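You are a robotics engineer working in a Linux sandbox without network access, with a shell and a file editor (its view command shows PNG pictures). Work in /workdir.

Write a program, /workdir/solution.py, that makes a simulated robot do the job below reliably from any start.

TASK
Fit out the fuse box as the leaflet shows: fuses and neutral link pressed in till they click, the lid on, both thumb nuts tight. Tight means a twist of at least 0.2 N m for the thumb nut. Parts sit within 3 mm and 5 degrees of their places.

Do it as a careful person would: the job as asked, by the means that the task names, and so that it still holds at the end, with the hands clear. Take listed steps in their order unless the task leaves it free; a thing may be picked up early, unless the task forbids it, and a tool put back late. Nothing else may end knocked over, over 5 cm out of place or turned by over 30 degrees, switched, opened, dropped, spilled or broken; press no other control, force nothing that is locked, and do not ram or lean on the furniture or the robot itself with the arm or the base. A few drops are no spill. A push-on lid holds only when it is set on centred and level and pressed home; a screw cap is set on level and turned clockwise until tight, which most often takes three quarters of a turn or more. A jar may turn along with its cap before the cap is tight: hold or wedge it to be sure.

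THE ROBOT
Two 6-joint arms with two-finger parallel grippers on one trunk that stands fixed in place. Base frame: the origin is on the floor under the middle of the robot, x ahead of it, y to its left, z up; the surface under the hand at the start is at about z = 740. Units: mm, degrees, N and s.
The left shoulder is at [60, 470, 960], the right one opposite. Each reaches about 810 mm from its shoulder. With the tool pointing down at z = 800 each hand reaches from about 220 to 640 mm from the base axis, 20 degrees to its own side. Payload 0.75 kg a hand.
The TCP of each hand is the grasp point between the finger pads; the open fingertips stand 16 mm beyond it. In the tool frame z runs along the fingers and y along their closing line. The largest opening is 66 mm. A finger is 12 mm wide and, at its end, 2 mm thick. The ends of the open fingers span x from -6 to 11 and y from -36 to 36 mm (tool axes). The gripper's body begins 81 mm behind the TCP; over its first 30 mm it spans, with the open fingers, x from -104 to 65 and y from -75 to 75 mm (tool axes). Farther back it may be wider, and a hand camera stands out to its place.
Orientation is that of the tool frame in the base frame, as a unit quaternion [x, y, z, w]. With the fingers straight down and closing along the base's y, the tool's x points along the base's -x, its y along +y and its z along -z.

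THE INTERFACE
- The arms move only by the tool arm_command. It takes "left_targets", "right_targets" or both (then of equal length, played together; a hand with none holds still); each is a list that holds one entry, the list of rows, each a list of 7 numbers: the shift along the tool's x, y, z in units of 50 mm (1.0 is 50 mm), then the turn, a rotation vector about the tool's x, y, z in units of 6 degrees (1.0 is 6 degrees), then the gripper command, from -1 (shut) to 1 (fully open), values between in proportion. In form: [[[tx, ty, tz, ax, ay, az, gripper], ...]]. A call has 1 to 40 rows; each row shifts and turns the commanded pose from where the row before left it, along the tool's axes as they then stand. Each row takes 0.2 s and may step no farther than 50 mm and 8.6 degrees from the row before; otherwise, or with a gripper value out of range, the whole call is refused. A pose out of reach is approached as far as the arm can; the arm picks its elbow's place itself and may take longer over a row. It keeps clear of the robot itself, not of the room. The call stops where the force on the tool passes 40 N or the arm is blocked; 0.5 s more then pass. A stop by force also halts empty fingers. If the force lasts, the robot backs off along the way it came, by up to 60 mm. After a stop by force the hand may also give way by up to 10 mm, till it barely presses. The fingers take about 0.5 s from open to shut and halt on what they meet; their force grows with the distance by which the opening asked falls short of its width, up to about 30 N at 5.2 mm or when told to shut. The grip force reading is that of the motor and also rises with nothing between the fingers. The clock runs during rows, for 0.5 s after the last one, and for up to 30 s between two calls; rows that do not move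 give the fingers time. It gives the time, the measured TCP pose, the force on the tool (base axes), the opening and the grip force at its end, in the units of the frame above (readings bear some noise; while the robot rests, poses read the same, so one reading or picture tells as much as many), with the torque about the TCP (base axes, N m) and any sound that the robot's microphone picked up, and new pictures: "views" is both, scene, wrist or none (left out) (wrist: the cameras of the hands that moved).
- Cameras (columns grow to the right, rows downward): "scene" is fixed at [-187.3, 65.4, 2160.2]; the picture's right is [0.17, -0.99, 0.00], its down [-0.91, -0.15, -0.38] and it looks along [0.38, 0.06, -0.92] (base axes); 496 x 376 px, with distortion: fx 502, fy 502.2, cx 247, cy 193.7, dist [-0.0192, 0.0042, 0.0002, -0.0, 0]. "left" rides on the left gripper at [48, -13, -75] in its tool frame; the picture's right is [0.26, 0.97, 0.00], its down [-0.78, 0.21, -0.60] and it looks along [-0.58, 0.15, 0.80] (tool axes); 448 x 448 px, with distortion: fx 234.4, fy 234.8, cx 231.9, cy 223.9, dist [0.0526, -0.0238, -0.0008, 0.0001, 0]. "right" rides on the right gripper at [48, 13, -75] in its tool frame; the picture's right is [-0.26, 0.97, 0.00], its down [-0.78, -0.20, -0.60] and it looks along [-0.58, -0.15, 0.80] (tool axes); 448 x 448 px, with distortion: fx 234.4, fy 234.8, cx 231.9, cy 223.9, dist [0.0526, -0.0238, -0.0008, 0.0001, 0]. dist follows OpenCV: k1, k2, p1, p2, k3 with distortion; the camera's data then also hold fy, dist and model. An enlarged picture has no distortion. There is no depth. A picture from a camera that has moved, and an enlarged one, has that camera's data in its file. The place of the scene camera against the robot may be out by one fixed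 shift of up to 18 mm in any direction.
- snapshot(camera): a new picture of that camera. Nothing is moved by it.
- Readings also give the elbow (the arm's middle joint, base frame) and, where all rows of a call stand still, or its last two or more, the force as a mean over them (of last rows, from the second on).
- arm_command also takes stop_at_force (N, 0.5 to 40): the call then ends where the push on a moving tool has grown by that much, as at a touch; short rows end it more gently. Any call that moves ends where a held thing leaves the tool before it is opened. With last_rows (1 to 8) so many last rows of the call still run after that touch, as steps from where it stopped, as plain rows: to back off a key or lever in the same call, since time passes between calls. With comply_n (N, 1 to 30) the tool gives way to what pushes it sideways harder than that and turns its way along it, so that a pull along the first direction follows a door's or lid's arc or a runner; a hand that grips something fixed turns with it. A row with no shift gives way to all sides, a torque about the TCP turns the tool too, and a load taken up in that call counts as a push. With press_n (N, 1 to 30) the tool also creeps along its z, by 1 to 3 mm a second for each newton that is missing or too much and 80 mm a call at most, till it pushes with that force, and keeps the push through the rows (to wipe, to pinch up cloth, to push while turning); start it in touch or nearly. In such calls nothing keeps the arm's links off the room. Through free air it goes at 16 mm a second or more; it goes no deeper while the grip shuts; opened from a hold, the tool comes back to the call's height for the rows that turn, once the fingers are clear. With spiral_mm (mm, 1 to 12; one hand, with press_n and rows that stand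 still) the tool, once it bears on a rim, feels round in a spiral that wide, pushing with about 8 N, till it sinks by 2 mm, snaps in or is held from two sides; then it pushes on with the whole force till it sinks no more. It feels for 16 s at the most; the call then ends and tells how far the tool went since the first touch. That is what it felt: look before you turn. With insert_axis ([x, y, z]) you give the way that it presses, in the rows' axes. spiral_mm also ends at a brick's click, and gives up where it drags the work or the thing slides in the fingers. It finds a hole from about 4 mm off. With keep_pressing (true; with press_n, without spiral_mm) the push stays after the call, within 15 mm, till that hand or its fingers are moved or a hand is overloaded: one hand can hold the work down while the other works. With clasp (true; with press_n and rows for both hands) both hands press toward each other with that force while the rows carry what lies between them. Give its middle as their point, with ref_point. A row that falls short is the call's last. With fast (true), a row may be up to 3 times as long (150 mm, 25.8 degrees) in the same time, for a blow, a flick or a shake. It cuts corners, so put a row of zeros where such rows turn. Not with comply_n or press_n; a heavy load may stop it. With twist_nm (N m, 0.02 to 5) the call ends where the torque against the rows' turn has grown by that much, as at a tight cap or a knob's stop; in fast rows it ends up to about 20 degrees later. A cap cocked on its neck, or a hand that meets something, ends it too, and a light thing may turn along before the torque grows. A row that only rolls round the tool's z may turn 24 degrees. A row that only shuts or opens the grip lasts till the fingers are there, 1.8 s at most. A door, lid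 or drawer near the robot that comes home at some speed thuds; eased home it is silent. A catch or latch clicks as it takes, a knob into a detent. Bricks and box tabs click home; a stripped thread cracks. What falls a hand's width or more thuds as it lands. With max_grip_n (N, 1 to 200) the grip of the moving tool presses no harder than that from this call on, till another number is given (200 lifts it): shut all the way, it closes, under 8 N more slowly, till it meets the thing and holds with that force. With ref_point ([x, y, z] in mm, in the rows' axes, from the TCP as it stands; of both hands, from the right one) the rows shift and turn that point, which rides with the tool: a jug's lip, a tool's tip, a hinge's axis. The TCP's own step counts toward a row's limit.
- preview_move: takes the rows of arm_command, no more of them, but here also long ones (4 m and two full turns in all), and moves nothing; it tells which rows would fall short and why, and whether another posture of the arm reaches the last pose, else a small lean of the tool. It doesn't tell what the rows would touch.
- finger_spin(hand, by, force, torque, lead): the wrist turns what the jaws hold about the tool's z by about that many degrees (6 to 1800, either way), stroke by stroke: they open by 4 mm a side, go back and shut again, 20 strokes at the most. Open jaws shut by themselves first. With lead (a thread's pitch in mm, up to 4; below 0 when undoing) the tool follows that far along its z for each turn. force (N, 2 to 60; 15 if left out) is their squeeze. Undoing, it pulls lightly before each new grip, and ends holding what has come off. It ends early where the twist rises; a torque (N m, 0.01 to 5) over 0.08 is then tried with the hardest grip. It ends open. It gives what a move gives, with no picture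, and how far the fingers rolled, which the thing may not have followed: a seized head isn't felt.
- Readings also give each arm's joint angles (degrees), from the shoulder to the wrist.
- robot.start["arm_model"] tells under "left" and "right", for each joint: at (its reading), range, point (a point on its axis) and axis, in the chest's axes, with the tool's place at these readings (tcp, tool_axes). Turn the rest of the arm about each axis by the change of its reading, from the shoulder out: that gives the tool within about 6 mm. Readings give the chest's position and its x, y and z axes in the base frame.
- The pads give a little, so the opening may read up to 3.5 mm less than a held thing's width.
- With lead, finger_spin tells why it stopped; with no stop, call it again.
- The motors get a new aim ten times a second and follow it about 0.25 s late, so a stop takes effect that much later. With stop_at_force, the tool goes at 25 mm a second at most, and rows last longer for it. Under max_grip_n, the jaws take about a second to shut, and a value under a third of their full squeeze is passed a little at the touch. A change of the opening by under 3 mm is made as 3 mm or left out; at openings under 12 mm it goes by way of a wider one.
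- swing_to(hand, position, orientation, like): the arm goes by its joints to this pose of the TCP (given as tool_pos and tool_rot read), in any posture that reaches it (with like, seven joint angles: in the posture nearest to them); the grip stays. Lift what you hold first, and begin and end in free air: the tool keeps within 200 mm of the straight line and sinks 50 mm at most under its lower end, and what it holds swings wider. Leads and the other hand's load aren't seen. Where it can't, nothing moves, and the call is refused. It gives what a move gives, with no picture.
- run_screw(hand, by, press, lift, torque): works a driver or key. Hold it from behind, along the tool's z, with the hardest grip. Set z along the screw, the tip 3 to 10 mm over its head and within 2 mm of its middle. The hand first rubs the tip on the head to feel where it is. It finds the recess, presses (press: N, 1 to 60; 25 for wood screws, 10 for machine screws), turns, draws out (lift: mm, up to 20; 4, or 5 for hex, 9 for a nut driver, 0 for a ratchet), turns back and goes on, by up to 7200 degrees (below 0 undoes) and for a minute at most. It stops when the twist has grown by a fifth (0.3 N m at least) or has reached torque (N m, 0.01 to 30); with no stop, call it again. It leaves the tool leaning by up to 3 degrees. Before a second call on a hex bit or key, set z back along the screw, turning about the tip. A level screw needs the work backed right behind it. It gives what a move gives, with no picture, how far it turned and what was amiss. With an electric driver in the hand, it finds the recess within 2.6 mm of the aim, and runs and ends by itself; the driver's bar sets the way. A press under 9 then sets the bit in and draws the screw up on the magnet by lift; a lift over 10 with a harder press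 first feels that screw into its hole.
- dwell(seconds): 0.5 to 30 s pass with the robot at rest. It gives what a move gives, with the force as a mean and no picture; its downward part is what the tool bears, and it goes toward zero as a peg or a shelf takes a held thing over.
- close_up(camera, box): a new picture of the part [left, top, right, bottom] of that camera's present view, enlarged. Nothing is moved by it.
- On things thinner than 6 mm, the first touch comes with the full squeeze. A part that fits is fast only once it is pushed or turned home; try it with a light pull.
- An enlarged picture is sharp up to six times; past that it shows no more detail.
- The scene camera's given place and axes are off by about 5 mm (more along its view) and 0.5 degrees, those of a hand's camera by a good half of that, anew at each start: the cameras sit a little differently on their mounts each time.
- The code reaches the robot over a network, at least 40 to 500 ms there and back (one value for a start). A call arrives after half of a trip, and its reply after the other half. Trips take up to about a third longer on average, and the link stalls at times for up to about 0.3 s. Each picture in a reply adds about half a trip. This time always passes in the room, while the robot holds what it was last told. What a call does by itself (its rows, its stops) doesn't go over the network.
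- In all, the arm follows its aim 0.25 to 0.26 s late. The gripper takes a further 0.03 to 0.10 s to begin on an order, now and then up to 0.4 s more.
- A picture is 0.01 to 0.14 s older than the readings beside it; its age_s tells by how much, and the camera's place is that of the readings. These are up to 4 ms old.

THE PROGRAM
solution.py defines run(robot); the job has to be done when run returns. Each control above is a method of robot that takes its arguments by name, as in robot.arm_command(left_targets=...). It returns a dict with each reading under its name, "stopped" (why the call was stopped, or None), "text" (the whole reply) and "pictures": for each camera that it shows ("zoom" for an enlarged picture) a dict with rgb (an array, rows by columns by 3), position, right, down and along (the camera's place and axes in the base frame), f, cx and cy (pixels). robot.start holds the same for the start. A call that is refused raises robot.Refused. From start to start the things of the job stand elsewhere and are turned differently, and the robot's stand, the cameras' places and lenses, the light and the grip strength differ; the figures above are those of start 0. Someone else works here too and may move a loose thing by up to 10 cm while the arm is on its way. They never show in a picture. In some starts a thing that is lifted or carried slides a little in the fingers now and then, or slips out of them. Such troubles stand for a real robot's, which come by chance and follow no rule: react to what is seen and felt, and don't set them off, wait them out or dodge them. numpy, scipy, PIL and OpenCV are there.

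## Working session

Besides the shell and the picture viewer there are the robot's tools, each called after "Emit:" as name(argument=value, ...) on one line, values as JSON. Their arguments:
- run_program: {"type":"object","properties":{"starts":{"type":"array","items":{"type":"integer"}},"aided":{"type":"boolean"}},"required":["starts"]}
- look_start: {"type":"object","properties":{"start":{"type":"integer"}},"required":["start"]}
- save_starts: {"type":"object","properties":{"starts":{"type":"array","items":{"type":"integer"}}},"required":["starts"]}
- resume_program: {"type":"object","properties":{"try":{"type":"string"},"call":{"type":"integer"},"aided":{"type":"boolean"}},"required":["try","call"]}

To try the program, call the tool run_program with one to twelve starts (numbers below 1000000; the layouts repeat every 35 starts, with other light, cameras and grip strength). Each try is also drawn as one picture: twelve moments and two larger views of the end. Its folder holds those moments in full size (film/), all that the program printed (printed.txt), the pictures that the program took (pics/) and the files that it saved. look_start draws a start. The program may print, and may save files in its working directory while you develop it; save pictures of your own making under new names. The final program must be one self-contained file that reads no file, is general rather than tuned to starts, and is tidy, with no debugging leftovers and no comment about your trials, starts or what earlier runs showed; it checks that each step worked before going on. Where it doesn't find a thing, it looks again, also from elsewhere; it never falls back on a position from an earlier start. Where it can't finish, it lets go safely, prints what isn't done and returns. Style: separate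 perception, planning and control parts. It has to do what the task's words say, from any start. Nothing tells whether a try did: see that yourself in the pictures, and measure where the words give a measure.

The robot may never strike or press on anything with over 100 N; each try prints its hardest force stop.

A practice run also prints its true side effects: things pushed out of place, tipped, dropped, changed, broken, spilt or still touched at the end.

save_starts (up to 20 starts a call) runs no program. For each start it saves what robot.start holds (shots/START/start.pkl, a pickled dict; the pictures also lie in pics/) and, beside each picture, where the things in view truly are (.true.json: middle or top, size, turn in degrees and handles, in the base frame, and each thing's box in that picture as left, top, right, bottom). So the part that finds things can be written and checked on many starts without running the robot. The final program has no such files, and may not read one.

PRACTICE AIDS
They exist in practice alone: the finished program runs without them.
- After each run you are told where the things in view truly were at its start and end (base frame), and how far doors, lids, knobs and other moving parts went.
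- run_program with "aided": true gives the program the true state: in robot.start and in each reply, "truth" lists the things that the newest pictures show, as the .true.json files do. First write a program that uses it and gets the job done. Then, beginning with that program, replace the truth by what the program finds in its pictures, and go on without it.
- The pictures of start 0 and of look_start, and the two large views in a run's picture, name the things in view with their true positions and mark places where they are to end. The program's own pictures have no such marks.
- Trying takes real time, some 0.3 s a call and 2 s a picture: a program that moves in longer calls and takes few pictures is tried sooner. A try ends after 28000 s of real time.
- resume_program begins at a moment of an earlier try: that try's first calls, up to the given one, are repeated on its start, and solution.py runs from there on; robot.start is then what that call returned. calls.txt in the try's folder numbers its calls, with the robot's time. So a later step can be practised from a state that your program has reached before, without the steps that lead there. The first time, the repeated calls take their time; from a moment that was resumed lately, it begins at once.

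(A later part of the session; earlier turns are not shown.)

```bash
cd /workdir && cat src/25_kinds.py src/30_vision.py
```

```text
# =====================================================================================
# The kinds of things: how they lie, how they are found and held, and where they belong.
# =====================================================================================

TIP = np.array([3.5, 0.0, 16.0])


class Grip:
    """The tool's pose in a thing's frame and the width between the fingers. Only a grip that fits may
    be used to put the thing into the box."""

    def __init__(self, T, width, cost, fits):
        self.pose, self.width, self.cost, self.fits = T, width, cost, fits
        self.to_take, self.to_leave = min(width + 14, 66), min(max(width + 7, 14), 66)


def pinch(axis, width, tips, leans, way_in=-EZ, cost=0.0, fits=True, tip=TIP):
    """Grips that close along an axis with the fingertips at given points, leaning about that axis."""
    grips = []
    for point, lean, sign in itertools.product(tips, leans, SIGNS):
        z = rot(lean * axis) @ way_in
        R = np.c_[np.cross(sign * axis, z), sign * axis, z]
        grips.append(Grip(pose(point - R @ tip, R), width, cost, fits))
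    return grips


class Kind:
    """mark is a patch to look for: its colour's name, its middle, its radius and how far off it may seem.
    rests are turns that leave the thing lying on a table, each with the headings to be told apart.
    twins are the headings at which it is the same again."""

    def __init__(self, name, shape, mark, rests, grips=(), twins=(0, 180)):
        self.name, self.shape, self.grips = name, shape, grips
        self.colour, self.mark, self.mark_radius, self.slack = mark
        self.twins = [turn(z=a) for a in twins]
        self.hull = Solid(shape.points, GREY).skin(shape.radius / 6)
        self.rests = [(self.grounded(T), headings) for T, headings in rests]

    def grounded(self, T):
        """The pose raised or lowered till the thing just touches the plane z = 0."""
        return shift(z=-apply(T, self.shape.points)[:, 2].min()) @ T

    def settled(self, T):
        """The pose on the table that a thing falls into from T."""
        ups = [(rest @ twin)[2, :3] for rest, _ in self.rests for twin in self.twins]
        up = T[:3, :3] @ max(ups, key=lambda up: up @ T[2, :3])
        return shift(z=TABLE_Z) @ self.grounded(nudge(T, np.r_[0, 0, 0, unit(np.cross(up, EZ)) * angle(up, EZ)]))


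UPRIGHT, ON_SIDE = turn(), turn(x=90)
HALF_ROUND, ALL_ROUND, FACING = range(0, 180, 12), range(0, 360, 12), range(-30, 31, 5)
LEANS = (-50, -40, -30, -20, -10, 0, 10, 20, 30, 40, 50)


def sideways(width, height):
    """Grips from foot to top on a thing that lies on its side."""
    return [grip for s in SIGNS for grip in pinch(EZ, width, [(0, 0, height)], LEANS, s * EY, 1.0, False)]


def endways(width, y, z, leans, cost):
    """Grips on the two ends of a thing, beside its blades. At a lean of 90 they come straight at its side."""
    return [grip for s in SIGNS for grip in pinch(-s * EX, width, [(0, s * y, z)], leans, cost=cost, fits=False)]


def grommet_kind(name, half):
    return Kind(name, grommet_shape(half), ("black", (0, 0, 13), 12, 12), [(UPRIGHT, HALF_ROUND)],
                pinch(EY, 17.9, [(0, 0, 13)], LEANS) + pinch(EY, 17.9, [(0, 0, 18)], LEANS, cost=1.5)
                + pinch(EX, 2 * half, [(0, 0, 12)], LEANS[1::2], cost=3.0, fits=False))


def cover_kind(name, colour):
    return Kind(name + " cover", cover_shape(colour), (name, (0, 0, 12), 35, 24), [(UPRIGHT, range(0, 180, 5))],
                pinch(EX, 43.4, [(0, 0, 12)], LEANS) + pinch(EY, 11.4, [(0, 0, 12)], LEANS)
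                + pinch(EY, 11.4, [(-14, 0, 12), (14, 0, 12)], LEANS, cost=2.0))


BOX = Kind("fuse box", box_shape(), ("brown", (0, 0, 30), 55, 40), [(UPRIGHT, FACING)])
LEAFLET = Kind("leaflet", leaflet_shape(), ("pale", (40, 0, 80), 70, 130), [(UPRIGHT, FACING)])
RACK = Kind("rack", rack_shape(), ("brown", (0, 0, 25), 35, 25), [(UPRIGHT, FACING)])
WIDE_GROMMET, NARROW_GROMMET = grommet_kind("wide grommet", 27), grommet_kind("narrow grommet", 19)
FUSE = Kind("fuse", fuse_shape(), ("pale", (0, 0, 20), 16, 12), [(UPRIGHT, HALF_ROUND), (ON_SIDE, ALL_ROUND)],
            pinch(EY, 28.2, [(0, 0, 23)], LEANS) + pinch(EY, 28.2, [(0, 0, 28)], LEANS, cost=1.0) + sideways(39.6, 20)
            + endways(55.8, 5.5, 28.5, (40, 45, 50), 0.0) + endways(55.8, 8, 24, [70], 3.0)
            + endways(55.8, 8, 13, [110], 3.0) + endways(55.8, 7, 8, (120, 130, 140), 3.0))
LINK = Kind("neutral link", link_shape(), ("blue", (0, 0, 22), 16, 9), [(UPRIGHT, HALF_ROUND), (ON_SIDE, ALL_ROUND)],
            pinch(EY, 13.6, [(0, 0, 31)], LEANS) + pinch(EX, 43.6, [(0, 0, 35)], (*LEANS, -45, 45), cost=0.5)
            + sideways(47.4, 24) + endways(43.6, 0, 36, (60, 75, 90), 1.0) + endways(54.4, 6, 6.5, (120, 130, 140), 4.0))
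PARTITION = Kind("partition", Shape([block(44, 1.5, (0, 66), ORANGE)], 1.2), ("brown", (0, 0, 33), 25, 12),
                 [(ON_SIDE, HALF_ROUND)], pinch(EY, 3, [(0, 0, 53)], LEANS)
                 + pinch(EY, 3, [(-15, 0, 53), (15, 0, 53)], LEANS, cost=1.0)
                 + pinch(EY, 3, [(-28, 0, 51), (28, 0, 51)], (*LEANS, -60, 60), cost=2.0, fits=False))
GREEN_COVER, YELLOW_COVER = cover_kind("green", GREEN), cover_kind("yellow", YELLOW)
LID = Kind("lid", lid_shape(), ("yellow", (-51, 0, 52.5), 8, 4), [(UPRIGHT, range(0, 360, 5))],
           pinch(EX, 13.6, [(0, 0, 60)], LEANS[1:-1]), twins=[0])
NUT = Kind("thumb nut", nut_shape(), ("red", (0, 0, 14), 9, 4), [(UPRIGHT, [0])],
           [grip for axis in (rot(a * EZ) @ EY for a in range(0, 180, 30))
            for grip in pinch(axis, 27, [(0, 0, 5)], [0], tip=TIP * EZ)
            + pinch(axis, 27, [(0, 0, 10)], (-45, -30, -15, 15, 30, 45), cost=1.0, fits=False)], range(0, 360, 30))


class Seat:
    """A place in the box for one thing. entry is how high above it the thing first has to fit."""

    def __init__(self, name, kind, T, entry):
        self.name, self.kind, self.pose, self.entry = name, kind, T, entry


ACROSS = turn(z=90)
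STEPS = (
    [Seat("far left grommet", NARROW_GROMMET, shift(93.05, 30, 10) @ ACROSS, 25.5),
     Seat("far right grommet", NARROW_GROMMET, shift(93.05, -34, 10) @ ACROSS, 25.5),
     Seat("near grommet", WIDE_GROMMET, shift(-93.05, 0, 10) @ ACROSS, 25.5)],
    [*(Seat(f"fuse L{k + 1}", FUSE, shift(0, y, 15.2), 27.5) for k, y in enumerate(WAYS[:3])),
     Seat("neutral link", LINK, shift(0, WAYS[3], 15.2), 27.5)],
    [Seat(f"partition {k + 1}", PARTITION, shift(0, y, 6), 22) for k, y in enumerate(GUIDES)],
    [Seat("green cover", GREEN_COVER, shift(58, 0, 29.9) @ ACROSS, 13.2),
     Seat("yellow cover", YELLOW_COVER, shift(-58, 0, 29.9) @ ACROSS, 13.2)],
    [Seat("lid", LID, shift(z=WALL_TOP), 12.5)],
    [Seat(name + " thumb nut", NUT, shift(x, y, WALL_TOP + LID_HEIGHT), STUD_TOP - WALL_TOP - LID_HEIGHT)
     for name, (x, y) in zip(("far", "near"), POSTS)],
)


# =====================================================================================
# Perception, first layer: fitting the edges of a known shape to a picture.
# Poses in this layer are given in the camera's frame (x right, y down, z along).
# =====================================================================================

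TABLE_COLOUR = np.array([100.0, 122.0, 148.0])
DARK_FLOOR = 14.0


class View:
    """A picture without distortion, with the pose that its camera was reported to have."""

    def __init__(self, picture):
        rgb = np.ascontiguousarray(picture["rgb"])
        self.f = float(picture["f"])
        self.middle = np.array([picture["cx"], picture["cy"]]) - 0.5
        if picture.get("dist") is not None:
            lens = np.array([[self.f, 0, self.middle[0]], [0, picture["fy"], self.middle[1]], [0, 0, 1]])
            ideal = lens.copy()
            ideal[1, 1] = self.f
            maps = cv2.initUndistortRectifyMap(lens, np.array(picture["dist"], float), None, ideal,
                                               rgb.shape[1::-1], cv2.CV_32FC1)
            rgb = cv2.remap(rgb, *maps, cv2.INTER_CUBIC, borderMode=cv2.BORDER_REPLICATE)
        self.rgb = rgb
        self.size = np.array(rgb.shape[1::-1])
        axes = np.c_[picture["right"], picture["down"], picture["along"]]
        self.pose = pose(picture["position"], Rotation.from_matrix(axes).as_matrix())
        self._blurred = {}

    def project(self, points):
        return points[..., :2] / np.maximum(points[..., 2:], 1.0) * self.f + self.middle

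    def rays(self, pixels):
        pixels = np.asarray(pixels, float)
        return np.concatenate([(pixels - self.middle) / self.f, np.ones(pixels.shape[:-1] + (1,))], axis=-1)

    def shows(self, pixels, margin=3):
        return np.all((pixels >= margin) & (pixels < self.size - margin), axis=-1)

    def blurred(self, sigma):
        if sigma not in self._blurred:
            self._blurred[sigma] = cv2.GaussianBlur(self.rgb.astype(np.float32), (0, 0), sigma)
        return self._blurred[sigma]

    def colours(self, pixels, sigma=0.7):
        """Colours at a two-dimensional array of pixels."""
        return cv2.remap(self.blurred(sigma), pixels.astype(np.float32), None, cv2.INTER_LINEAR,
                         borderMode=cv2.BORDER_REPLICATE)


def cast(view, bodies, pixels):
    """What the rays through pixels meet first among (shape, pose) pairs: depth, normal, colour, body."""
    rays = view.rays(pixels)
    depth = np.full(len(rays), np.inf)
    normal = np.zeros((len(rays), 3))
    colour = np.tile(TABLE_COLOUR, (len(rays), 1))
    owner = np.full(len(rays), -1)
    for index, (shape, T) in enumerate(bodies):
        origin, local = inv(T)[:3, 3], rays @ T[:3, :3]
        aim = shape.centre - origin
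        near = np.flatnonzero(np.linalg.norm(np.cross(unit(local), aim), axis=1) < shape.radius)
        for solid in shape.solids if len(near) else ():
            corners = apply(T, solid.points)
            if corners[:, 2].max() < 1:
                continue
            chosen = near
            if corners[:, 2].min() > 1:
                outline = view.project(corners)
                chosen = near[np.all((pixels[near] >= outline.min(axis=0))
                                     & (pixels[near] <= outline.max(axis=0)), axis=1)]
                if not len(chosen):
                    continue
            slope = local[chosen] @ solid.planes[:, :3].T
            slope[np.abs(slope) < 1e-12] = 1e-12
            reach = -(solid.planes[:, :3] @ origin + solid.planes[:, 3]) / slope
            entries = np.where(slope < 0, reach, -np.inf)
            enter, leave = entries.max(axis=1), np.where(slope > 0, reach, np.inf).min(axis=1)
            hit = (enter < leave) & (enter > 0) & (enter < depth[chosen])
            rows = chosen[hit]
            depth[rows], colour[rows], owner[rows] = enter[hit], solid.colour, index
            normal[rows] = solid.planes[entries[hit].argmax(axis=1), :3] @ T[:3, :3].T
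    return depth, normal, colour, owner


class Outline:
    """The edge points of a shape that a camera should see, with the contrast expected across each."""

    def __init__(self, view, shape, T, others=(), limit=900, known_ground=True):
        points = apply(T, shape.sample)
        first = np.sum(shape.first @ T[:3, :3].T * points, axis=1) < 0
        second = np.sum(shape.second @ T[:3, :3].T * points, axis=1) < 0
        sharp = np.sum(shape.first * shape.second, axis=1) < 0.85
        keep = ((first != second) | (first & sharp)) & (points[:, 2] > 15) & view.shows(view.project(points))
        index = np.flatnonzero(keep)
        if len(index) > 2 * limit:
            index = index[np.linspace(0, len(index) - 1, 2 * limit).astype(int)]
        self.view, self.point, self.tangent = view, shape.sample[index], shape.tangent[index]
        points, pixels, across = self.place(T)
        depth, normal, colour, owner = (
            a.reshape(3, len(index), *a.shape[1:]) for a in
            cast(view, [(shape, T), *others], np.vstack([pixels, pixels - 1.2 * across, pixels + 1.2 * across])))
        self.contrast = np.log(colour[2] + DARK_FLOOR) - np.log(colour[1] + DARK_FLOOR)
        crease = np.linalg.norm(normal[2] - normal[1], axis=1) > 0.5
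        change = np.abs(self.contrast).max(axis=1) > 0.02
        in_front = (owner[1:] > 0) & (depth[1:] < points[:, 2] - 0.5)
        seen = (depth[0] > points[:, 2] - 0.4) & (crease | change) & ~in_front.any(axis=0)
        open_ground = (owner[1:] < 0).any(axis=0)
        if not known_ground:
            self.contrast[open_ground] = 0
        self.weight = shape.weight[index] * np.where(change | open_ground, 1.0, 0.35)
        chosen = np.flatnonzero(seen)
        if len(chosen) > limit:
            chosen = chosen[np.linspace(0, len(chosen) - 1, limit).astype(int)]
        self.index = index[chosen]
        self.point, self.tangent = self.point[chosen], self.tangent[chosen]
        self.contrast, self.weight = self.contrast[chosen], self.weight[chosen]

    def __len__(self):
        return len(self.point)

    def place(self, T):
        """The points in the camera's frame, their pixels and the picture's direction across the edge."""
        points = apply(T, self.point)
        pixels = self.view.project(points)
        along = unit(self.view.project(points + 0.1 * self.tangent @ T[:3, :3].T) - pixels)
        return points, pixels, along[:, ::-1] * (1, -1)

    def jacobian(self, T):
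        """How far each point moves across its edge, in pixels, for a nudge of the shape."""
        points, _, across = self.place(T)
        slope = np.c_[across, -np.sum(across * points[:, :2], axis=1) / points[:, 2]] * self.view.f / points[:, 2:]
        return np.c_[slope, np.cross(points - T[:3, 3], slope) * RAD]

    def likeness(self, steps):
        """From 0 to 1: how well colour steps (points by candidates by 3) agree with the expected ones."""
        def split(v):
            grey = v.mean(axis=-1, keepdims=True)
            return np.concatenate([grey, 1.3 * (v - grey)], axis=-1)

        steps, wanted = split(steps), split(self.contrast)[:, None]
        size, wanted_size = np.linalg.norm(steps, axis=-1), np.linalg.norm(wanted, axis=-1)
        agreement = np.sum(steps * wanted, axis=-1) / np.maximum(size * wanted_size, 1e-6)
        trust = np.clip((wanted_size - 0.25) / 0.45, 0, 1)
        needed = 0.1 + 0.15 * wanted_size
        return size ** 2 / (size ** 2 + needed ** 2) * (1 - trust + trust * np.clip(agreement + 0.15, 0, 1))

    def measure(self, T, reach):
        """For each point the offset to the best edge within reach pixels, and that edge's quality."""
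        _, pixels, across = self.place(T)
        span = int(np.ceil(reach)) + 3
        offsets = np.arange(-span, span + 1)
        line = pixels[:, None] + offsets[None, :, None] * across[:, None]
        along = (across[:, ::-1] * (1, -1))[:, None]
        profile = sum(self.view.colours(line + k * along) for k in (-2, -1, 0, 1, 2)) / 5
        logs = np.log(profile + DARK_FLOOR)
        likeness = self.likeness(logs[:, 4:] - logs[:, :-4])
        slope = np.linalg.norm(profile[:, 2:] - profile[:, :-2], axis=2)
        before, here, after = slope[:, :-2], slope[:, 1:-1], slope[:, 2:]
        peak = (here >= before) & (here > after)
        where = offsets[2:-2] + 0.5 * (before - after) / np.minimum(before - 2 * here + after, -1e-6)
        where = np.where(peak, where, offsets[2:-2])
        quality = likeness * peak * self.view.shows(line[:, 2:-2], 1)
        best = np.argmax(quality * np.exp(-0.5 * (where / (0.7 * reach)) ** 2), axis=1)
        rows = np.arange(len(best))
        return where[rows, best], quality[rows, best]

    def support(self, T, tolerance=1.5):
        """The share of the outline that the picture confirms."""
        if len(self) < 8:
            return 0.0
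        offset, quality = self.measure(T, 2 * tolerance)
        return float(np.average(quality * np.exp(-0.5 * (offset / tolerance) ** 2), weights=self.weight))

    def vote(self, T, moves, sigma):
        """Coarse support for each of many sets of pixel moves (sets by points by 2)."""
        _, pixels, across = self.place(T)
        pixels = (pixels + moves).transpose(1, 0, 2)
        step = (1.3 * sigma * across)[:, None]
        steps = (np.log(self.view.colours(pixels + step, sigma) + DARK_FLOOR)
                 - np.log(self.view.colours(pixels - step, sigma) + DARK_FLOOR))
        return self.weight @ (self.likeness(steps) * self.view.shows(pixels, 0)) / self.weight.sum()


class Fit:
    """A fitted pose with the number of edge points in sight and the share of them that is confirmed.
    The picture's own say about a nudge from that pose is given as information and pull."""

    def __init__(self, T, count, support=0.0, information=np.zeros((6, 6)), pull=np.zeros(6)):
        self.pose, self.count, self.support, self.information, self.pull = T, count, support, information, pull


def refine(view, shape, T, guess, covariance, others=(), reaches=(7, 5, 4, 3, 2.5, 2), known_ground=True):
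    """Pulls the shape's edges onto the picture's, from pose T, held to a guess of the given covariance."""
    prior = np.linalg.inv(covariance)
    for count, reach in enumerate(reaches):
        if count % 2 == 0:
            outline = Outline(view, shape, T, others, known_ground=known_ground)
            if len(outline) < 8:
                return Fit(T, len(outline))
        offset, quality = outline.measure(T, reach)
        J, strayed = outline.jacobian(T), between(guess, T)
        base = quality * outline.weight * min(1.0, 150 / outline.weight.sum())
        step = np.zeros(6)
        for scale in (reach, 0.5 * reach, 0.3 * reach, 0.3 * reach):
            weight = base / (1 + ((offset - J @ step) / scale) ** 2) ** 2 / max(1.0, 0.4 * reach) ** 2
            information = J.T * weight @ J
            step = np.linalg.solve(information + prior, J.T @ (weight * offset) - prior @ strayed)
        T = nudge(T, step)
    return Fit(T, len(outline), outline.support(T), information, J.T @ (weight * (offset - J @ step)))


def search(view, shape, guess, covariance, others=(), known_ground=True, keep=3):
    """Finds a shape near a guess: tries many poses that the covariance allows, then refines the best few."""
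    rng = np.random.default_rng(0)
    outline = Outline(view, shape, guess, others, 160, known_ground)
    if len(outline) < 8:
        return Fit(guess, len(outline))
    root = np.linalg.cholesky(covariance)
    pixels = outline.place(guess)[1]

    def score(draws, sigma):
        nudges = draws @ root.T
        turns = Rotation.from_rotvec(nudges[:, 3:], degrees=True).as_matrix()
        points = (outline.point @ guess[:3, :3].T) @ turns.transpose(0, 2, 1) + (guess[:3, 3] + nudges[:, :3])[:, None]
        return outline.vote(guess, view.project(points) - pixels, sigma) - 0.002 * np.sum(draws ** 2, axis=1)

    moves = outline.jacobian(guess) @ root
    gains, modes = np.linalg.eigh(moves.T @ moves / len(moves))
    gains = np.sqrt(np.maximum(gains, 1e-9))
    starts = [guess]
    if gains.max() > 1.5:
        sigma = float(np.clip(np.round(gains.max() / 5), 2, 5))
        draws = np.vstack([np.zeros(6), rng.normal(size=(2500, 6)) * np.where(gains > sigma, 1.3, 0.3) @ modes.T])
        for grain in (sigma, max(2.0, sigma - 2)):
            leaders = draws[np.argsort(-score(draws, grain))[:40]]
            jitter = rng.normal(size=(40, 25, 6)) * np.minimum(0.6, 0.8 * grain / gains) @ modes.T
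            draws = np.vstack([leaders, (leaders[:, None] + jitter).reshape(-1, 6)])
        draws, starts = draws[np.argsort(-score(draws, 2.0))], []
        while len(draws) and len(starts) < keep:
            starts.append(nudge(guess, root @ draws[0]))
            draws = draws[np.linalg.norm((draws - draws[0]) @ modes * gains, axis=1) > 4]
    fits = [refine(view, shape, T, guess, covariance, others, known_ground=known_ground) for T in starts]
    most = max(1, *(fit.count for fit in fits))
    return max(fits, key=lambda fit: fit.support * min(1.0, fit.count / most + 0.2))
```

```bash
cd /workdir && cat src/35_plan_view.py src/40_kinematics.py src/50_world.py
```

```text
# =====================================================================================
# Perception, second layer: finding things on the table by their colours and outlines.
# =====================================================================================

AREA_LOW, AREA_HIGH = np.array([170.0, -520.0]), np.array([820.0, 800.0])
FAIR_MATCH, GOOD_MATCH = 0.3, 0.5


def top_view(views):
    """Joins pictures from one viewpoint, the best last, into one that looks straight down. Its pixels
    are millimetres on the table: columns run along -y and rows along -x."""
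    eye = views[0].pose[:3, 3]
    rows, columns = (AREA_HIGH - AREA_LOW).astype(int)
    top = View(dict(rgb=np.zeros((rows, columns, 3), np.uint8), f=eye[2] - TABLE_Z, position=eye, right=-EY, down=-EX,
                    along=-EZ, cx=AREA_HIGH[1] - eye[1] + 0.5, cy=AREA_HIGH[0] - eye[0] + 0.5))
    rays = top.rays(np.dstack(np.meshgrid(np.arange(columns), np.arange(rows)))) @ top.pose[:3, :3].T
    picture = np.zeros((rows, columns, 3), np.float32)
    top.covered = np.zeros((rows, columns), bool)
    for view in views:
        local = rays @ view.pose[:3, :3]
        pixels = view.project(1000 * local)
        inside = view.shows(pixels, 1) & (local[..., 2] > 0)
        warped = cv2.remap(view.rgb, pixels.astype(np.float32), None, cv2.INTER_CUBIC).astype(np.float32)
        shared = inside & top.covered
        if shared.sum() > 1000:
            warped *= picture[shared].mean(axis=0) / warped[shared].mean(axis=0)
        picture[inside] = warped[inside]
        top.covered |= inside
    top.rgb = np.clip(picture, 0, 255).astype(np.uint8)
    return top


def colour_names(rgb):
    """The name of the colour of each pixel of a picture in which the table has its usual colour."""
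    rgb = np.asarray(rgb, np.float32)
    hue, saturation, value = np.moveaxis(cv2.cvtColor(rgb.reshape(-1, 1, 3), cv2.COLOR_RGB2HSV).reshape(rgb.shape), -1, 0)
    cold = (hue > 175) & (hue < 260)
    strong = saturation > 0.27
    return np.select([value < np.interp(saturation, (0.15, 0.3, 0.5, 0.55), (82, 58, 50, 0)), cold & (saturation > 0.58), cold & (saturation > 0.19),
                      strong & ((hue < 11) | (hue > 330)), strong & (hue < 39), strong & (hue < 75), strong & (hue <= 175)],
                     ["black", "blue", "table", "red", "brown", "yellow", "green"], "pale")


def silhouette(view, bodies, margin=0):
    """Mask of the pixels that (shape, pose) pairs cover."""
    mask = np.zeros(view.size[::-1], np.uint8)
    for shape, T in bodies:
        for solid in shape.solids:
            corners = apply(T, solid.points)
            if corners[:, 2].max() > 1:
                pixels = np.clip(view.project(corners), -2e4, 2e4).round().astype(np.int32)
                cv2.fillConvexPoly(mask, cv2.convexHull(pixels), 1)
    return cv2.dilate(mask, disc(margin)) > 0


def disc(radius):
    return cv2.getStructuringElement(cv2.MORPH_ELLIPSE, (2 * int(radius) + 1,) * 2)


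class Finder:
    """Looks for things in a top view. Poses are given in the base frame, as that view has it."""

    def __init__(self, top):
        self.top, self.into = top, inv(top.pose)
        seen = top.rgb[top.covered].astype(float)
        blueness = seen[:, 2] / (seen[:, 0] + DARK_FLOOR)
        table = np.median(seen[(blueness >= np.median(blueness)) & (seen.sum(axis=1) > 120)], axis=0)
        self.names = np.where(top.covered, colour_names(top.blurred(1.0) * (TABLE_COLOUR / table)), "")
        bare = cv2.morphologyEx((self.names == "table").astype(np.uint8), cv2.MORPH_OPEN, disc(8))
        self.table = np.zeros_like(bare)
        if bare.any():
            cv2.fillConvexPoly(self.table, cv2.convexHull(cv2.findNonZero(bare)), 1)

    def patches(self, kind, known, count):
        """Middles of the strongest patches of a kind's colour that the known bodies don't account for."""
        mask = (self.names == kind.colour) & (self.table > 0) & ~silhouette(self.top, known, 2)
        small = cv2.resize(mask.astype(np.float32), None, fx=0.25, fy=0.25, interpolation=cv2.INTER_AREA)
        sigma = kind.mark_radius / 4
        strength = cv2.GaussianBlur(small, (0, 0), sigma) - cv2.GaussianBlur(small, (0, 0), 2.5 * sigma)
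        peaks = np.argwhere((strength == cv2.dilate(strength, disc(sigma + 1))) & (strength > 0.1 * strength.max())
                            & (strength > 0.003))
        return 4.0 * peaks[np.argsort(-strength[tuple(peaks.T)])[:count], ::-1] + 1.5

    def fill(self, kind, T, known):
        """How far the pixels that the thing should cover have the colours that it should show."""
        rows, columns = np.nonzero(silhouette(self.top, [(kind.shape, T)])[::2, ::2] & self.top.covered[::2, ::2])
        _, _, colours, owner = cast(self.top, [(kind.shape, T), *known], 2.0 * np.c_[columns, rows])
        if np.sum(owner == 0) < 20:
            return 0.0
        due, seen = colour_names(colours[owner == 0]), self.names[2 * rows, 2 * columns][owner == 0]
        return (np.mean(seen == due) + np.sum((seen == due) & (due == kind.colour)) / max(1, np.sum(due == kind.colour))) / 2

    def identify(self, kind, pixel, known):
        """The score, from 0 to 1, and the pose of the best match for a thing whose mark is near a pixel."""
        ray = self.top.pose[:3, :3] @ self.top.rays(pixel)
        eye = self.top.pose[:3, 3]
        grain = 2.0 if kind.slack < 20 else 4.0
        steps = np.arange(-kind.slack, kind.slack + 1, grain)
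        moves = np.array(list(itertools.product(steps, steps)))
        trials = []
        for rest, headings in kind.rests:
            for yaw in headings:
                T = shift(z=TABLE_Z) @ turn(z=yaw) @ rest
                mark = apply(T, kind.mark)
                T = self.into @ pose(eye + ray * (mark[2] - eye[2]) / ray[2] - mark) @ T
                outline = Outline(self.top, kind.shape, T, limit=140)
                if len(outline) >= 8:
                    votes = outline.vote(T, moves[:, None], grain)
                    trials.append((votes.max(), shift(*moves[votes.argmax()]) @ T))
        best = (0.0, None)
        for _, T in sorted(trials, key=lambda trial: -trial[0])[:4]:
            fit = search(self.top, kind.shape, T, spread(grain, grain, 1, 0.3, 0.3, 4), known, keep=1)
            best = max(best, (fit.support * self.fill(kind, fit.pose, known), fit.pose), key=lambda pair: pair[0])
        return best

    def find(self, kinds, bodies):
        """Looks for one thing for each entry of kinds, all of one colour, among known (shape, pose) bodies.
        Gives a pose or None for each."""
        known = [(shape, self.into @ T) for shape, T in bodies]
        matches, taken = [], np.zeros(self.names.shape, bool)
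        for pixel in self.patches(kinds[0], known, len(kinds) + 4):
            if taken[int(pixel[1]), int(pixel[0])]:
                continue
            match = {kind: self.identify(kind, pixel, known) for kind in dict.fromkeys(kinds)}
            best = max(match, key=lambda kind: match[kind][0])
            if match[best][0] > FAIR_MATCH:
                matches.append(match)
                taken |= silhouette(self.top, [(best.shape, match[best][1])], 3)
            if sum(max(score for score, _ in m.values()) > GOOD_MATCH for m in matches) >= len(kinds):
                break
        poses = [None] * len(kinds)
        scores = np.reshape([[match[kind][0] for kind in kinds] for match in matches], (-1, len(kinds)))
        for row, column in zip(*linear_sum_assignment(scores, maximize=True)):
            if scores[row, column] > FAIR_MATCH:
                poses[column] = self.top.pose @ matches[row][kinds[column]][1]
        return poses


# =====================================================================================
# Kinematics of one arm, as its motors read it. All functions take stacks of postures.
# =====================================================================================

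REAL_JOINTS = [0, 1, 3, 4, 5, 6]


def about(axis, degrees):
    """Stack of rotations about the y (1) or z (2) axis."""
    c, s = np.cos(degrees * RAD), np.sin(degrees * RAD)
    R = np.zeros(np.shape(degrees) + (3, 3))
    i, j = (axis + 1) % 3, (axis + 2) % 3
    R[..., axis, axis], R[..., i, i], R[..., j, j], R[..., j, i], R[..., i, j] = 1, c, c, s, -s
    return R


class Kinematics:
    def __init__(self, start, side):
        model = start["arm_model"][side]
        points = np.array(model["point"])
        self.range = np.array(model["range"])[REAL_JOINTS]
        self.sense = np.sign(model["axis"][0][2])
        self.shoulder = points[1] + start["chest position"]
        upper = points[3] - points[1]
        self.upper = np.linalg.norm(upper)
        self.crank = np.degrees(np.arctan2(60, 300))
        self.fore = np.linalg.norm(points[5] - points[3])
        self.hand = np.linalg.norm(np.array(model["tcp"]) - points[5])

    def chain(self, q):
        """The elbow, the wrist, the tool's pose and the six joint axes."""
        q = np.asarray(q, float)
        base = about(2, self.sense * q[..., 0])
        fore = base @ about(1, q[..., 1] + q[..., 2])
        rolled = fore @ about(2, self.sense * q[..., 3])
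        R = rolled @ about(1, q[..., 4]) @ about(2, self.sense * q[..., 5])
        elbow = self.shoulder + self.upper * (base @ about(1, q[..., 1] + self.crank))[..., 2]
        wrist = elbow + self.fore * fore[..., 2]
        T = np.zeros(q.shape[:-1] + (4, 4))
        T[..., :3, :3], T[..., :3, 3], T[..., 3, 3] = R, wrist + self.hand * R[..., 2], 1
        axes = np.stack([self.sense * base[..., 2], base[..., 1], base[..., 1],
                         self.sense * fore[..., 2], rolled[..., 1], self.sense * R[..., 2]], axis=-2)
        return elbow, wrist, T, axes

    def forward(self, q):
        return self.chain(q)[2]

    def jacobian(self, q):
        """The tool's nudge for a degree of each joint."""
        elbow, wrist, T, axes = self.chain(q)
        points = np.array([self.shoulder, self.shoulder, elbow, wrist, wrist, wrist])
        return np.vstack([np.cross(axes, T[:3, 3] - points).T * RAD, axes.T])

    def weight(self, q):
        """Roughly the torque of the arm's own weight on each joint, in N m."""
        elbow, wrist, T, axes = self.chain(q)
        masses = ((0.3 * self.shoulder + 0.7 * elbow, 0.8, 1), ((elbow + wrist) / 2, 0.75, 2),
                  (apply(T, (-10, 0, -110)), 0.9, 5))
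        points = np.array([self.shoulder, self.shoulder, elbow, wrist, wrist, wrist])
        return sum(np.cross(axes, place - points)[:, 2] * -0.00981 * mass * (np.arange(6) <= last)
                   for place, mass, last in masses)

    def inverse(self, T):
        """Joint angles with the elbow up and the wrist bent down; NaN where the pose is out of reach."""
        R = T[..., :3, :3]
        x, y, z = np.moveaxis(T[..., :3, 3] - self.hand * R[..., 2] - self.shoulder, -1, 0)
        distance = np.sqrt(x * x + y * y + z * z)
        with np.errstate(invalid="ignore"):
            bend = np.arccos((distance ** 2 - self.upper ** 2 - self.fore ** 2) / (2 * self.upper * self.fore))
        lean = (np.arctan2(np.hypot(x, y), z)
                - np.arctan2(self.fore * np.sin(bend), self.upper + self.fore * np.cos(bend))) / RAD
        swing, slope = np.arctan2(y, x) / RAD, lean + bend / RAD
        W = np.swapaxes(about(2, swing) @ about(1, slope), -1, -2) @ R
        return np.stack([self.sense * swing, lean - self.crank, bend / RAD + self.crank,
                         self.sense * np.arctan2(W[..., 1, 2], W[..., 0, 2]) / RAD,
                         np.arccos(np.clip(W[..., 2, 2], -1, 1)) / RAD,
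                         self.sense * np.arctan2(W[..., 2, 1], -W[..., 2, 0]) / RAD], axis=-1)


# =====================================================================================
# Perception, third layer: one Kalman filter over the poses of tools, cameras and things.
# =====================================================================================

class Belief:
    """The joint covariance of the nudges by which all frames may be wrong."""

    def __init__(self):
        self.covariance = np.zeros((0, 0))
        self.frames = []

    def admit(self, frame, covariance):
        first = len(self.covariance)
        self.covariance = block_diag(self.covariance, covariance)
        self.frames.append(frame)
        return slice(first, len(self.covariance))

    def rewrite(self, rows, slopes, noise):
        """Replaces some of the errors by a linear function of all of them, plus fresh noise."""
        cross = slopes @ self.covariance
        self.covariance[rows], self.covariance[:, rows] = cross, cross.T
        self.covariance[rows, rows] = cross @ slopes.T + noise

    def learn(self, slopes, information, pull):
        """Takes in a measurement, in information form, of the nudge that slopes describes."""
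        cross = self.covariance @ slopes.T
        gain = cross @ np.linalg.inv(np.eye(6) + information @ slopes @ cross)
        narrowed = self.covariance - gain @ information @ cross.T
        self.covariance = (narrowed + narrowed.T) / 2
        for frame in self.frames:
            frame.correct(gain[frame.rows] @ pull)


class Frame:
    """A pose on a parent frame; without a parent it is given in the base frame."""

    def __init__(self, belief, local, covariance, parent=None):
        self.belief, self.local, self.parent = belief, local, parent
        self.rows = belief.admit(self, covariance)

    @property
    def pose(self):
        return self.local if self.parent is None else self.parent.pose @ self.local

    def slopes(self):
        """The nudge of the pose, in base axes, for each error in the belief."""
        J = np.zeros((6, len(self.belief.covariance)))
        if self.parent is None:
            J[:, self.rows] = np.eye(6)
            return J
        R = self.parent.pose[:3, :3]
        J[:, self.rows] = reframe(R)
        return J + lever(R @ self.local[:3, 3]) @ self.parent.slopes()

    def seen_from(self, other):
        """The pose in another frame, and its slopes."""
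        if other is None:
            return self.pose, self.slopes()
        A, B = other.pose, self.pose
        return inv(A) @ B, reframe(A[:3, :3].T) @ (self.slopes() - lever(B[:3, 3] - A[:3, 3]) @ other.slopes())

    def correct(self, change):
        self.local = nudge(self.local, change)

    def ride(self, parent):
        """Changes the parent and keeps the pose."""
        self.local, slopes = self.seen_from(parent)
        self.parent = parent
        self.belief.rewrite(self.rows, slopes, 0)

    def put(self, parent, local, covariance):
        """Forgets what was known and starts afresh."""
        self.parent, self.local = parent, local
        self.belief.rewrite(self.rows, np.zeros((6, len(self.belief.covariance))), covariance)

    def doubt(self, covariance):
        self.belief.covariance[self.rows, self.rows] += covariance


class Tool(Frame):
    """Where a hand truly is: the motors' readings with an offset for each joint, and a small remainder
    that changes from place to place."""

    REMAINDER = spread(0.8, 0.2)

    def __init__(self, belief, kinematics, posture):
        self.kinematics, self.posture, self.known_at = kinematics, posture, kinematics.forward(posture)
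        self.offsets, self.remainder = np.zeros(6), np.zeros(6)
        super().__init__(belief, None, block_diag(spread(0.6, 0.9, 1.2, 1.5, 2.5, 1.5), self.REMAINDER))

    @property
    def pose(self):
        return nudge(self.kinematics.forward(self.posture + self.offsets), self.remainder)

    def slopes(self):
        J = np.zeros((6, len(self.belief.covariance)))
        J[:, self.rows] = np.c_[self.kinematics.jacobian(self.posture + self.offsets), np.eye(6)]
        return J

    def correct(self, change):
        self.offsets, self.remainder = self.offsets + change[:6], self.remainder + change[6:]

    def read(self, posture):
        """Takes a new reading; the farther the hand has gone, the less is known of the remainder."""
        self.posture, T = posture, self.kinematics.forward(posture)
        distance = np.linalg.norm(between(self.known_at, T) * (1, 1, 1, 3, 3, 3))
        if distance > 10:
            kept = np.exp(-(distance / 130) ** 2)
            rows = slice(self.rows.start + 6, self.rows.stop)
            self.belief.rewrite(rows, kept * np.eye(len(self.belief.covariance))[rows], (1 - kept ** 2) * self.REMAINDER)
            self.remainder, self.known_at = kept * self.remainder, T

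    def reading_for(self, T):
        """The posture that the motors have to read for the hand to be truly at T."""
        return self.kinematics.inverse(nudge(T, -self.remainder)) - self.offsets


class Thing(Frame):
    def __init__(self, belief, kind):
        super().__init__(belief, np.eye(4), np.zeros((6, 6)))
        self.kind, self.shape = kind, kind.shape
        self.known, self.seat = False, None

    def rest(self):
        """Takes in that the thing lies on the table."""
        information = np.diag(np.square([0, 0, 1 / 0.3, 1 / 0.15, 1 / 0.15, 0]))
        self.belief.learn(self.slopes(), information, information @ between(self.pose, self.kind.settled(self.pose)))
        self.local = self.kind.settled(self.local)


SEARCH_ORDER = ([LEAFLET], [RACK], [BOX], [GREEN_COVER], [YELLOW_COVER], [LID], [LINK], [NUT] * 2, [FUSE] * 3,
                [WIDE_GROMMET, NARROW_GROMMET, NARROW_GROMMET])
SEEN, FEW_POINTS = 0.4, 25


class World:
    def __init__(self):
        self.belief = Belief()
        self.groups = [[Thing(self.belief, kind) for kind in kinds] for kinds in SEARCH_ORDER]
        self.things = sum(self.groups, []) + [Thing(self.belief, PARTITION) for _ in RACK_SLOTS]
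        self.box, self.rack = self.all(BOX)[0], self.all(RACK)[0]
        self.overhead = Frame(self.belief, np.eye(4), np.zeros((6, 6)))
        self.table = None

    def all(self, kind):
        return [thing for thing in self.things if thing.kind is kind]

    def bodies(self, but=()):
        return [(thing.shape, thing.pose) for thing in self.things if thing.known and thing not in but]

    def match(self, view, camera, frame, shape, others, leeway=np.zeros((6, 6))):
        """Looks for a frame's shape in a picture. leeway is a covariance by which it may have moved."""
        guess, slopes = frame.seen_from(camera)
        own = slopes[:, frame.rows][:, :6]
        covariance = 2.5 * slopes @ self.belief.covariance @ slopes.T + own @ leeway @ own.T + spread(0.7, 0.5)
        into = inv(camera.pose)
        return search(view, shape, guess, covariance, [(other, into @ T) for other, T in others])

    def accept(self, view, camera, frame, shape, fit):
        """Lets the filter learn from a fit, which can be no truer than the shape that was fitted."""
        middle = apply(fit.pose, shape.centre)
        distance, ray = np.linalg.norm(middle), unit(middle)
        flaw = 0.25 / shape.radius
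        floor = spread(0.15 + 0.4 * distance / view.f, flaw / RAD)
        floor[:3, :3] += np.outer(ray, ray) * (flaw * distance) ** 2
        arm = lever(fit.pose[:3, 3] - middle)
        soften = np.linalg.inv(np.eye(6) + fit.information @ arm @ floor @ arm.T)
        guess, slopes = frame.seen_from(camera)
        information = soften @ fit.information
        self.belief.learn(slopes, information, information @ between(guess, fit.pose) + soften @ fit.pull)

    def observe(self, view, camera, thing, hands=(), leeway=None):
        """Updates a thing from a picture. True if it was seen, False if it is missing, None if it is out
        of sight. With a leeway it is also taken where it has shifted to."""
        others = self.bodies(but=[thing]) + list(hands)
        fit = self.match(view, camera, thing, thing.shape, others)
        if leeway is not None and fit.count >= FEW_POINTS and fit.support < 0.62:
            moved = self.match(view, camera, thing, thing.shape, others, leeway)
            if moved.count >= FEW_POINTS and moved.support > max(SEEN, fit.support + 0.05):
                thing.doubt(leeway)
                fit = moved
        if fit.count < FEW_POINTS:
            return None
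        if fit.support >= SEEN:
            self.accept(view, camera, thing, thing.shape, fit)
        return fit.support >= SEEN

    def discover(self, top, camera):
        """Looks for the things that aren't known in a top view that was made from a camera's pictures."""
        finder = Finder(top)
        for group in self.groups:
            missing = [thing for thing in group if not thing.known]
            for thing, T in zip(missing, finder.find([t.kind for t in missing], self.bodies()) if missing else ()):
                if T is not None:
                    self.spot(thing, camera, inv(camera.pose) @ T)
        return finder

    def spot(self, thing, camera, local):
        """Takes in a thing that was found on the table, at a pose in the camera's frame."""
        ray = unit(local[:3, 3])
        covariance = spread(1.5, 3.0)
        covariance[:3, :3] += np.outer(ray, ray) * 200.0 ** 2
        thing.put(camera, local, covariance)
        thing.ride(None)
        thing.rest()
        thing.known = True
        if thing is self.rack:
            for partition, y in zip(self.all(PARTITION), RACK_SLOTS):
                if not partition.known and partition.parent is None:
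                    partition.put(thing, shift(0, y, 6), spread(1.5, 0.7, 0.3, 3, 0.3, 0.7))
                    partition.known = True
```

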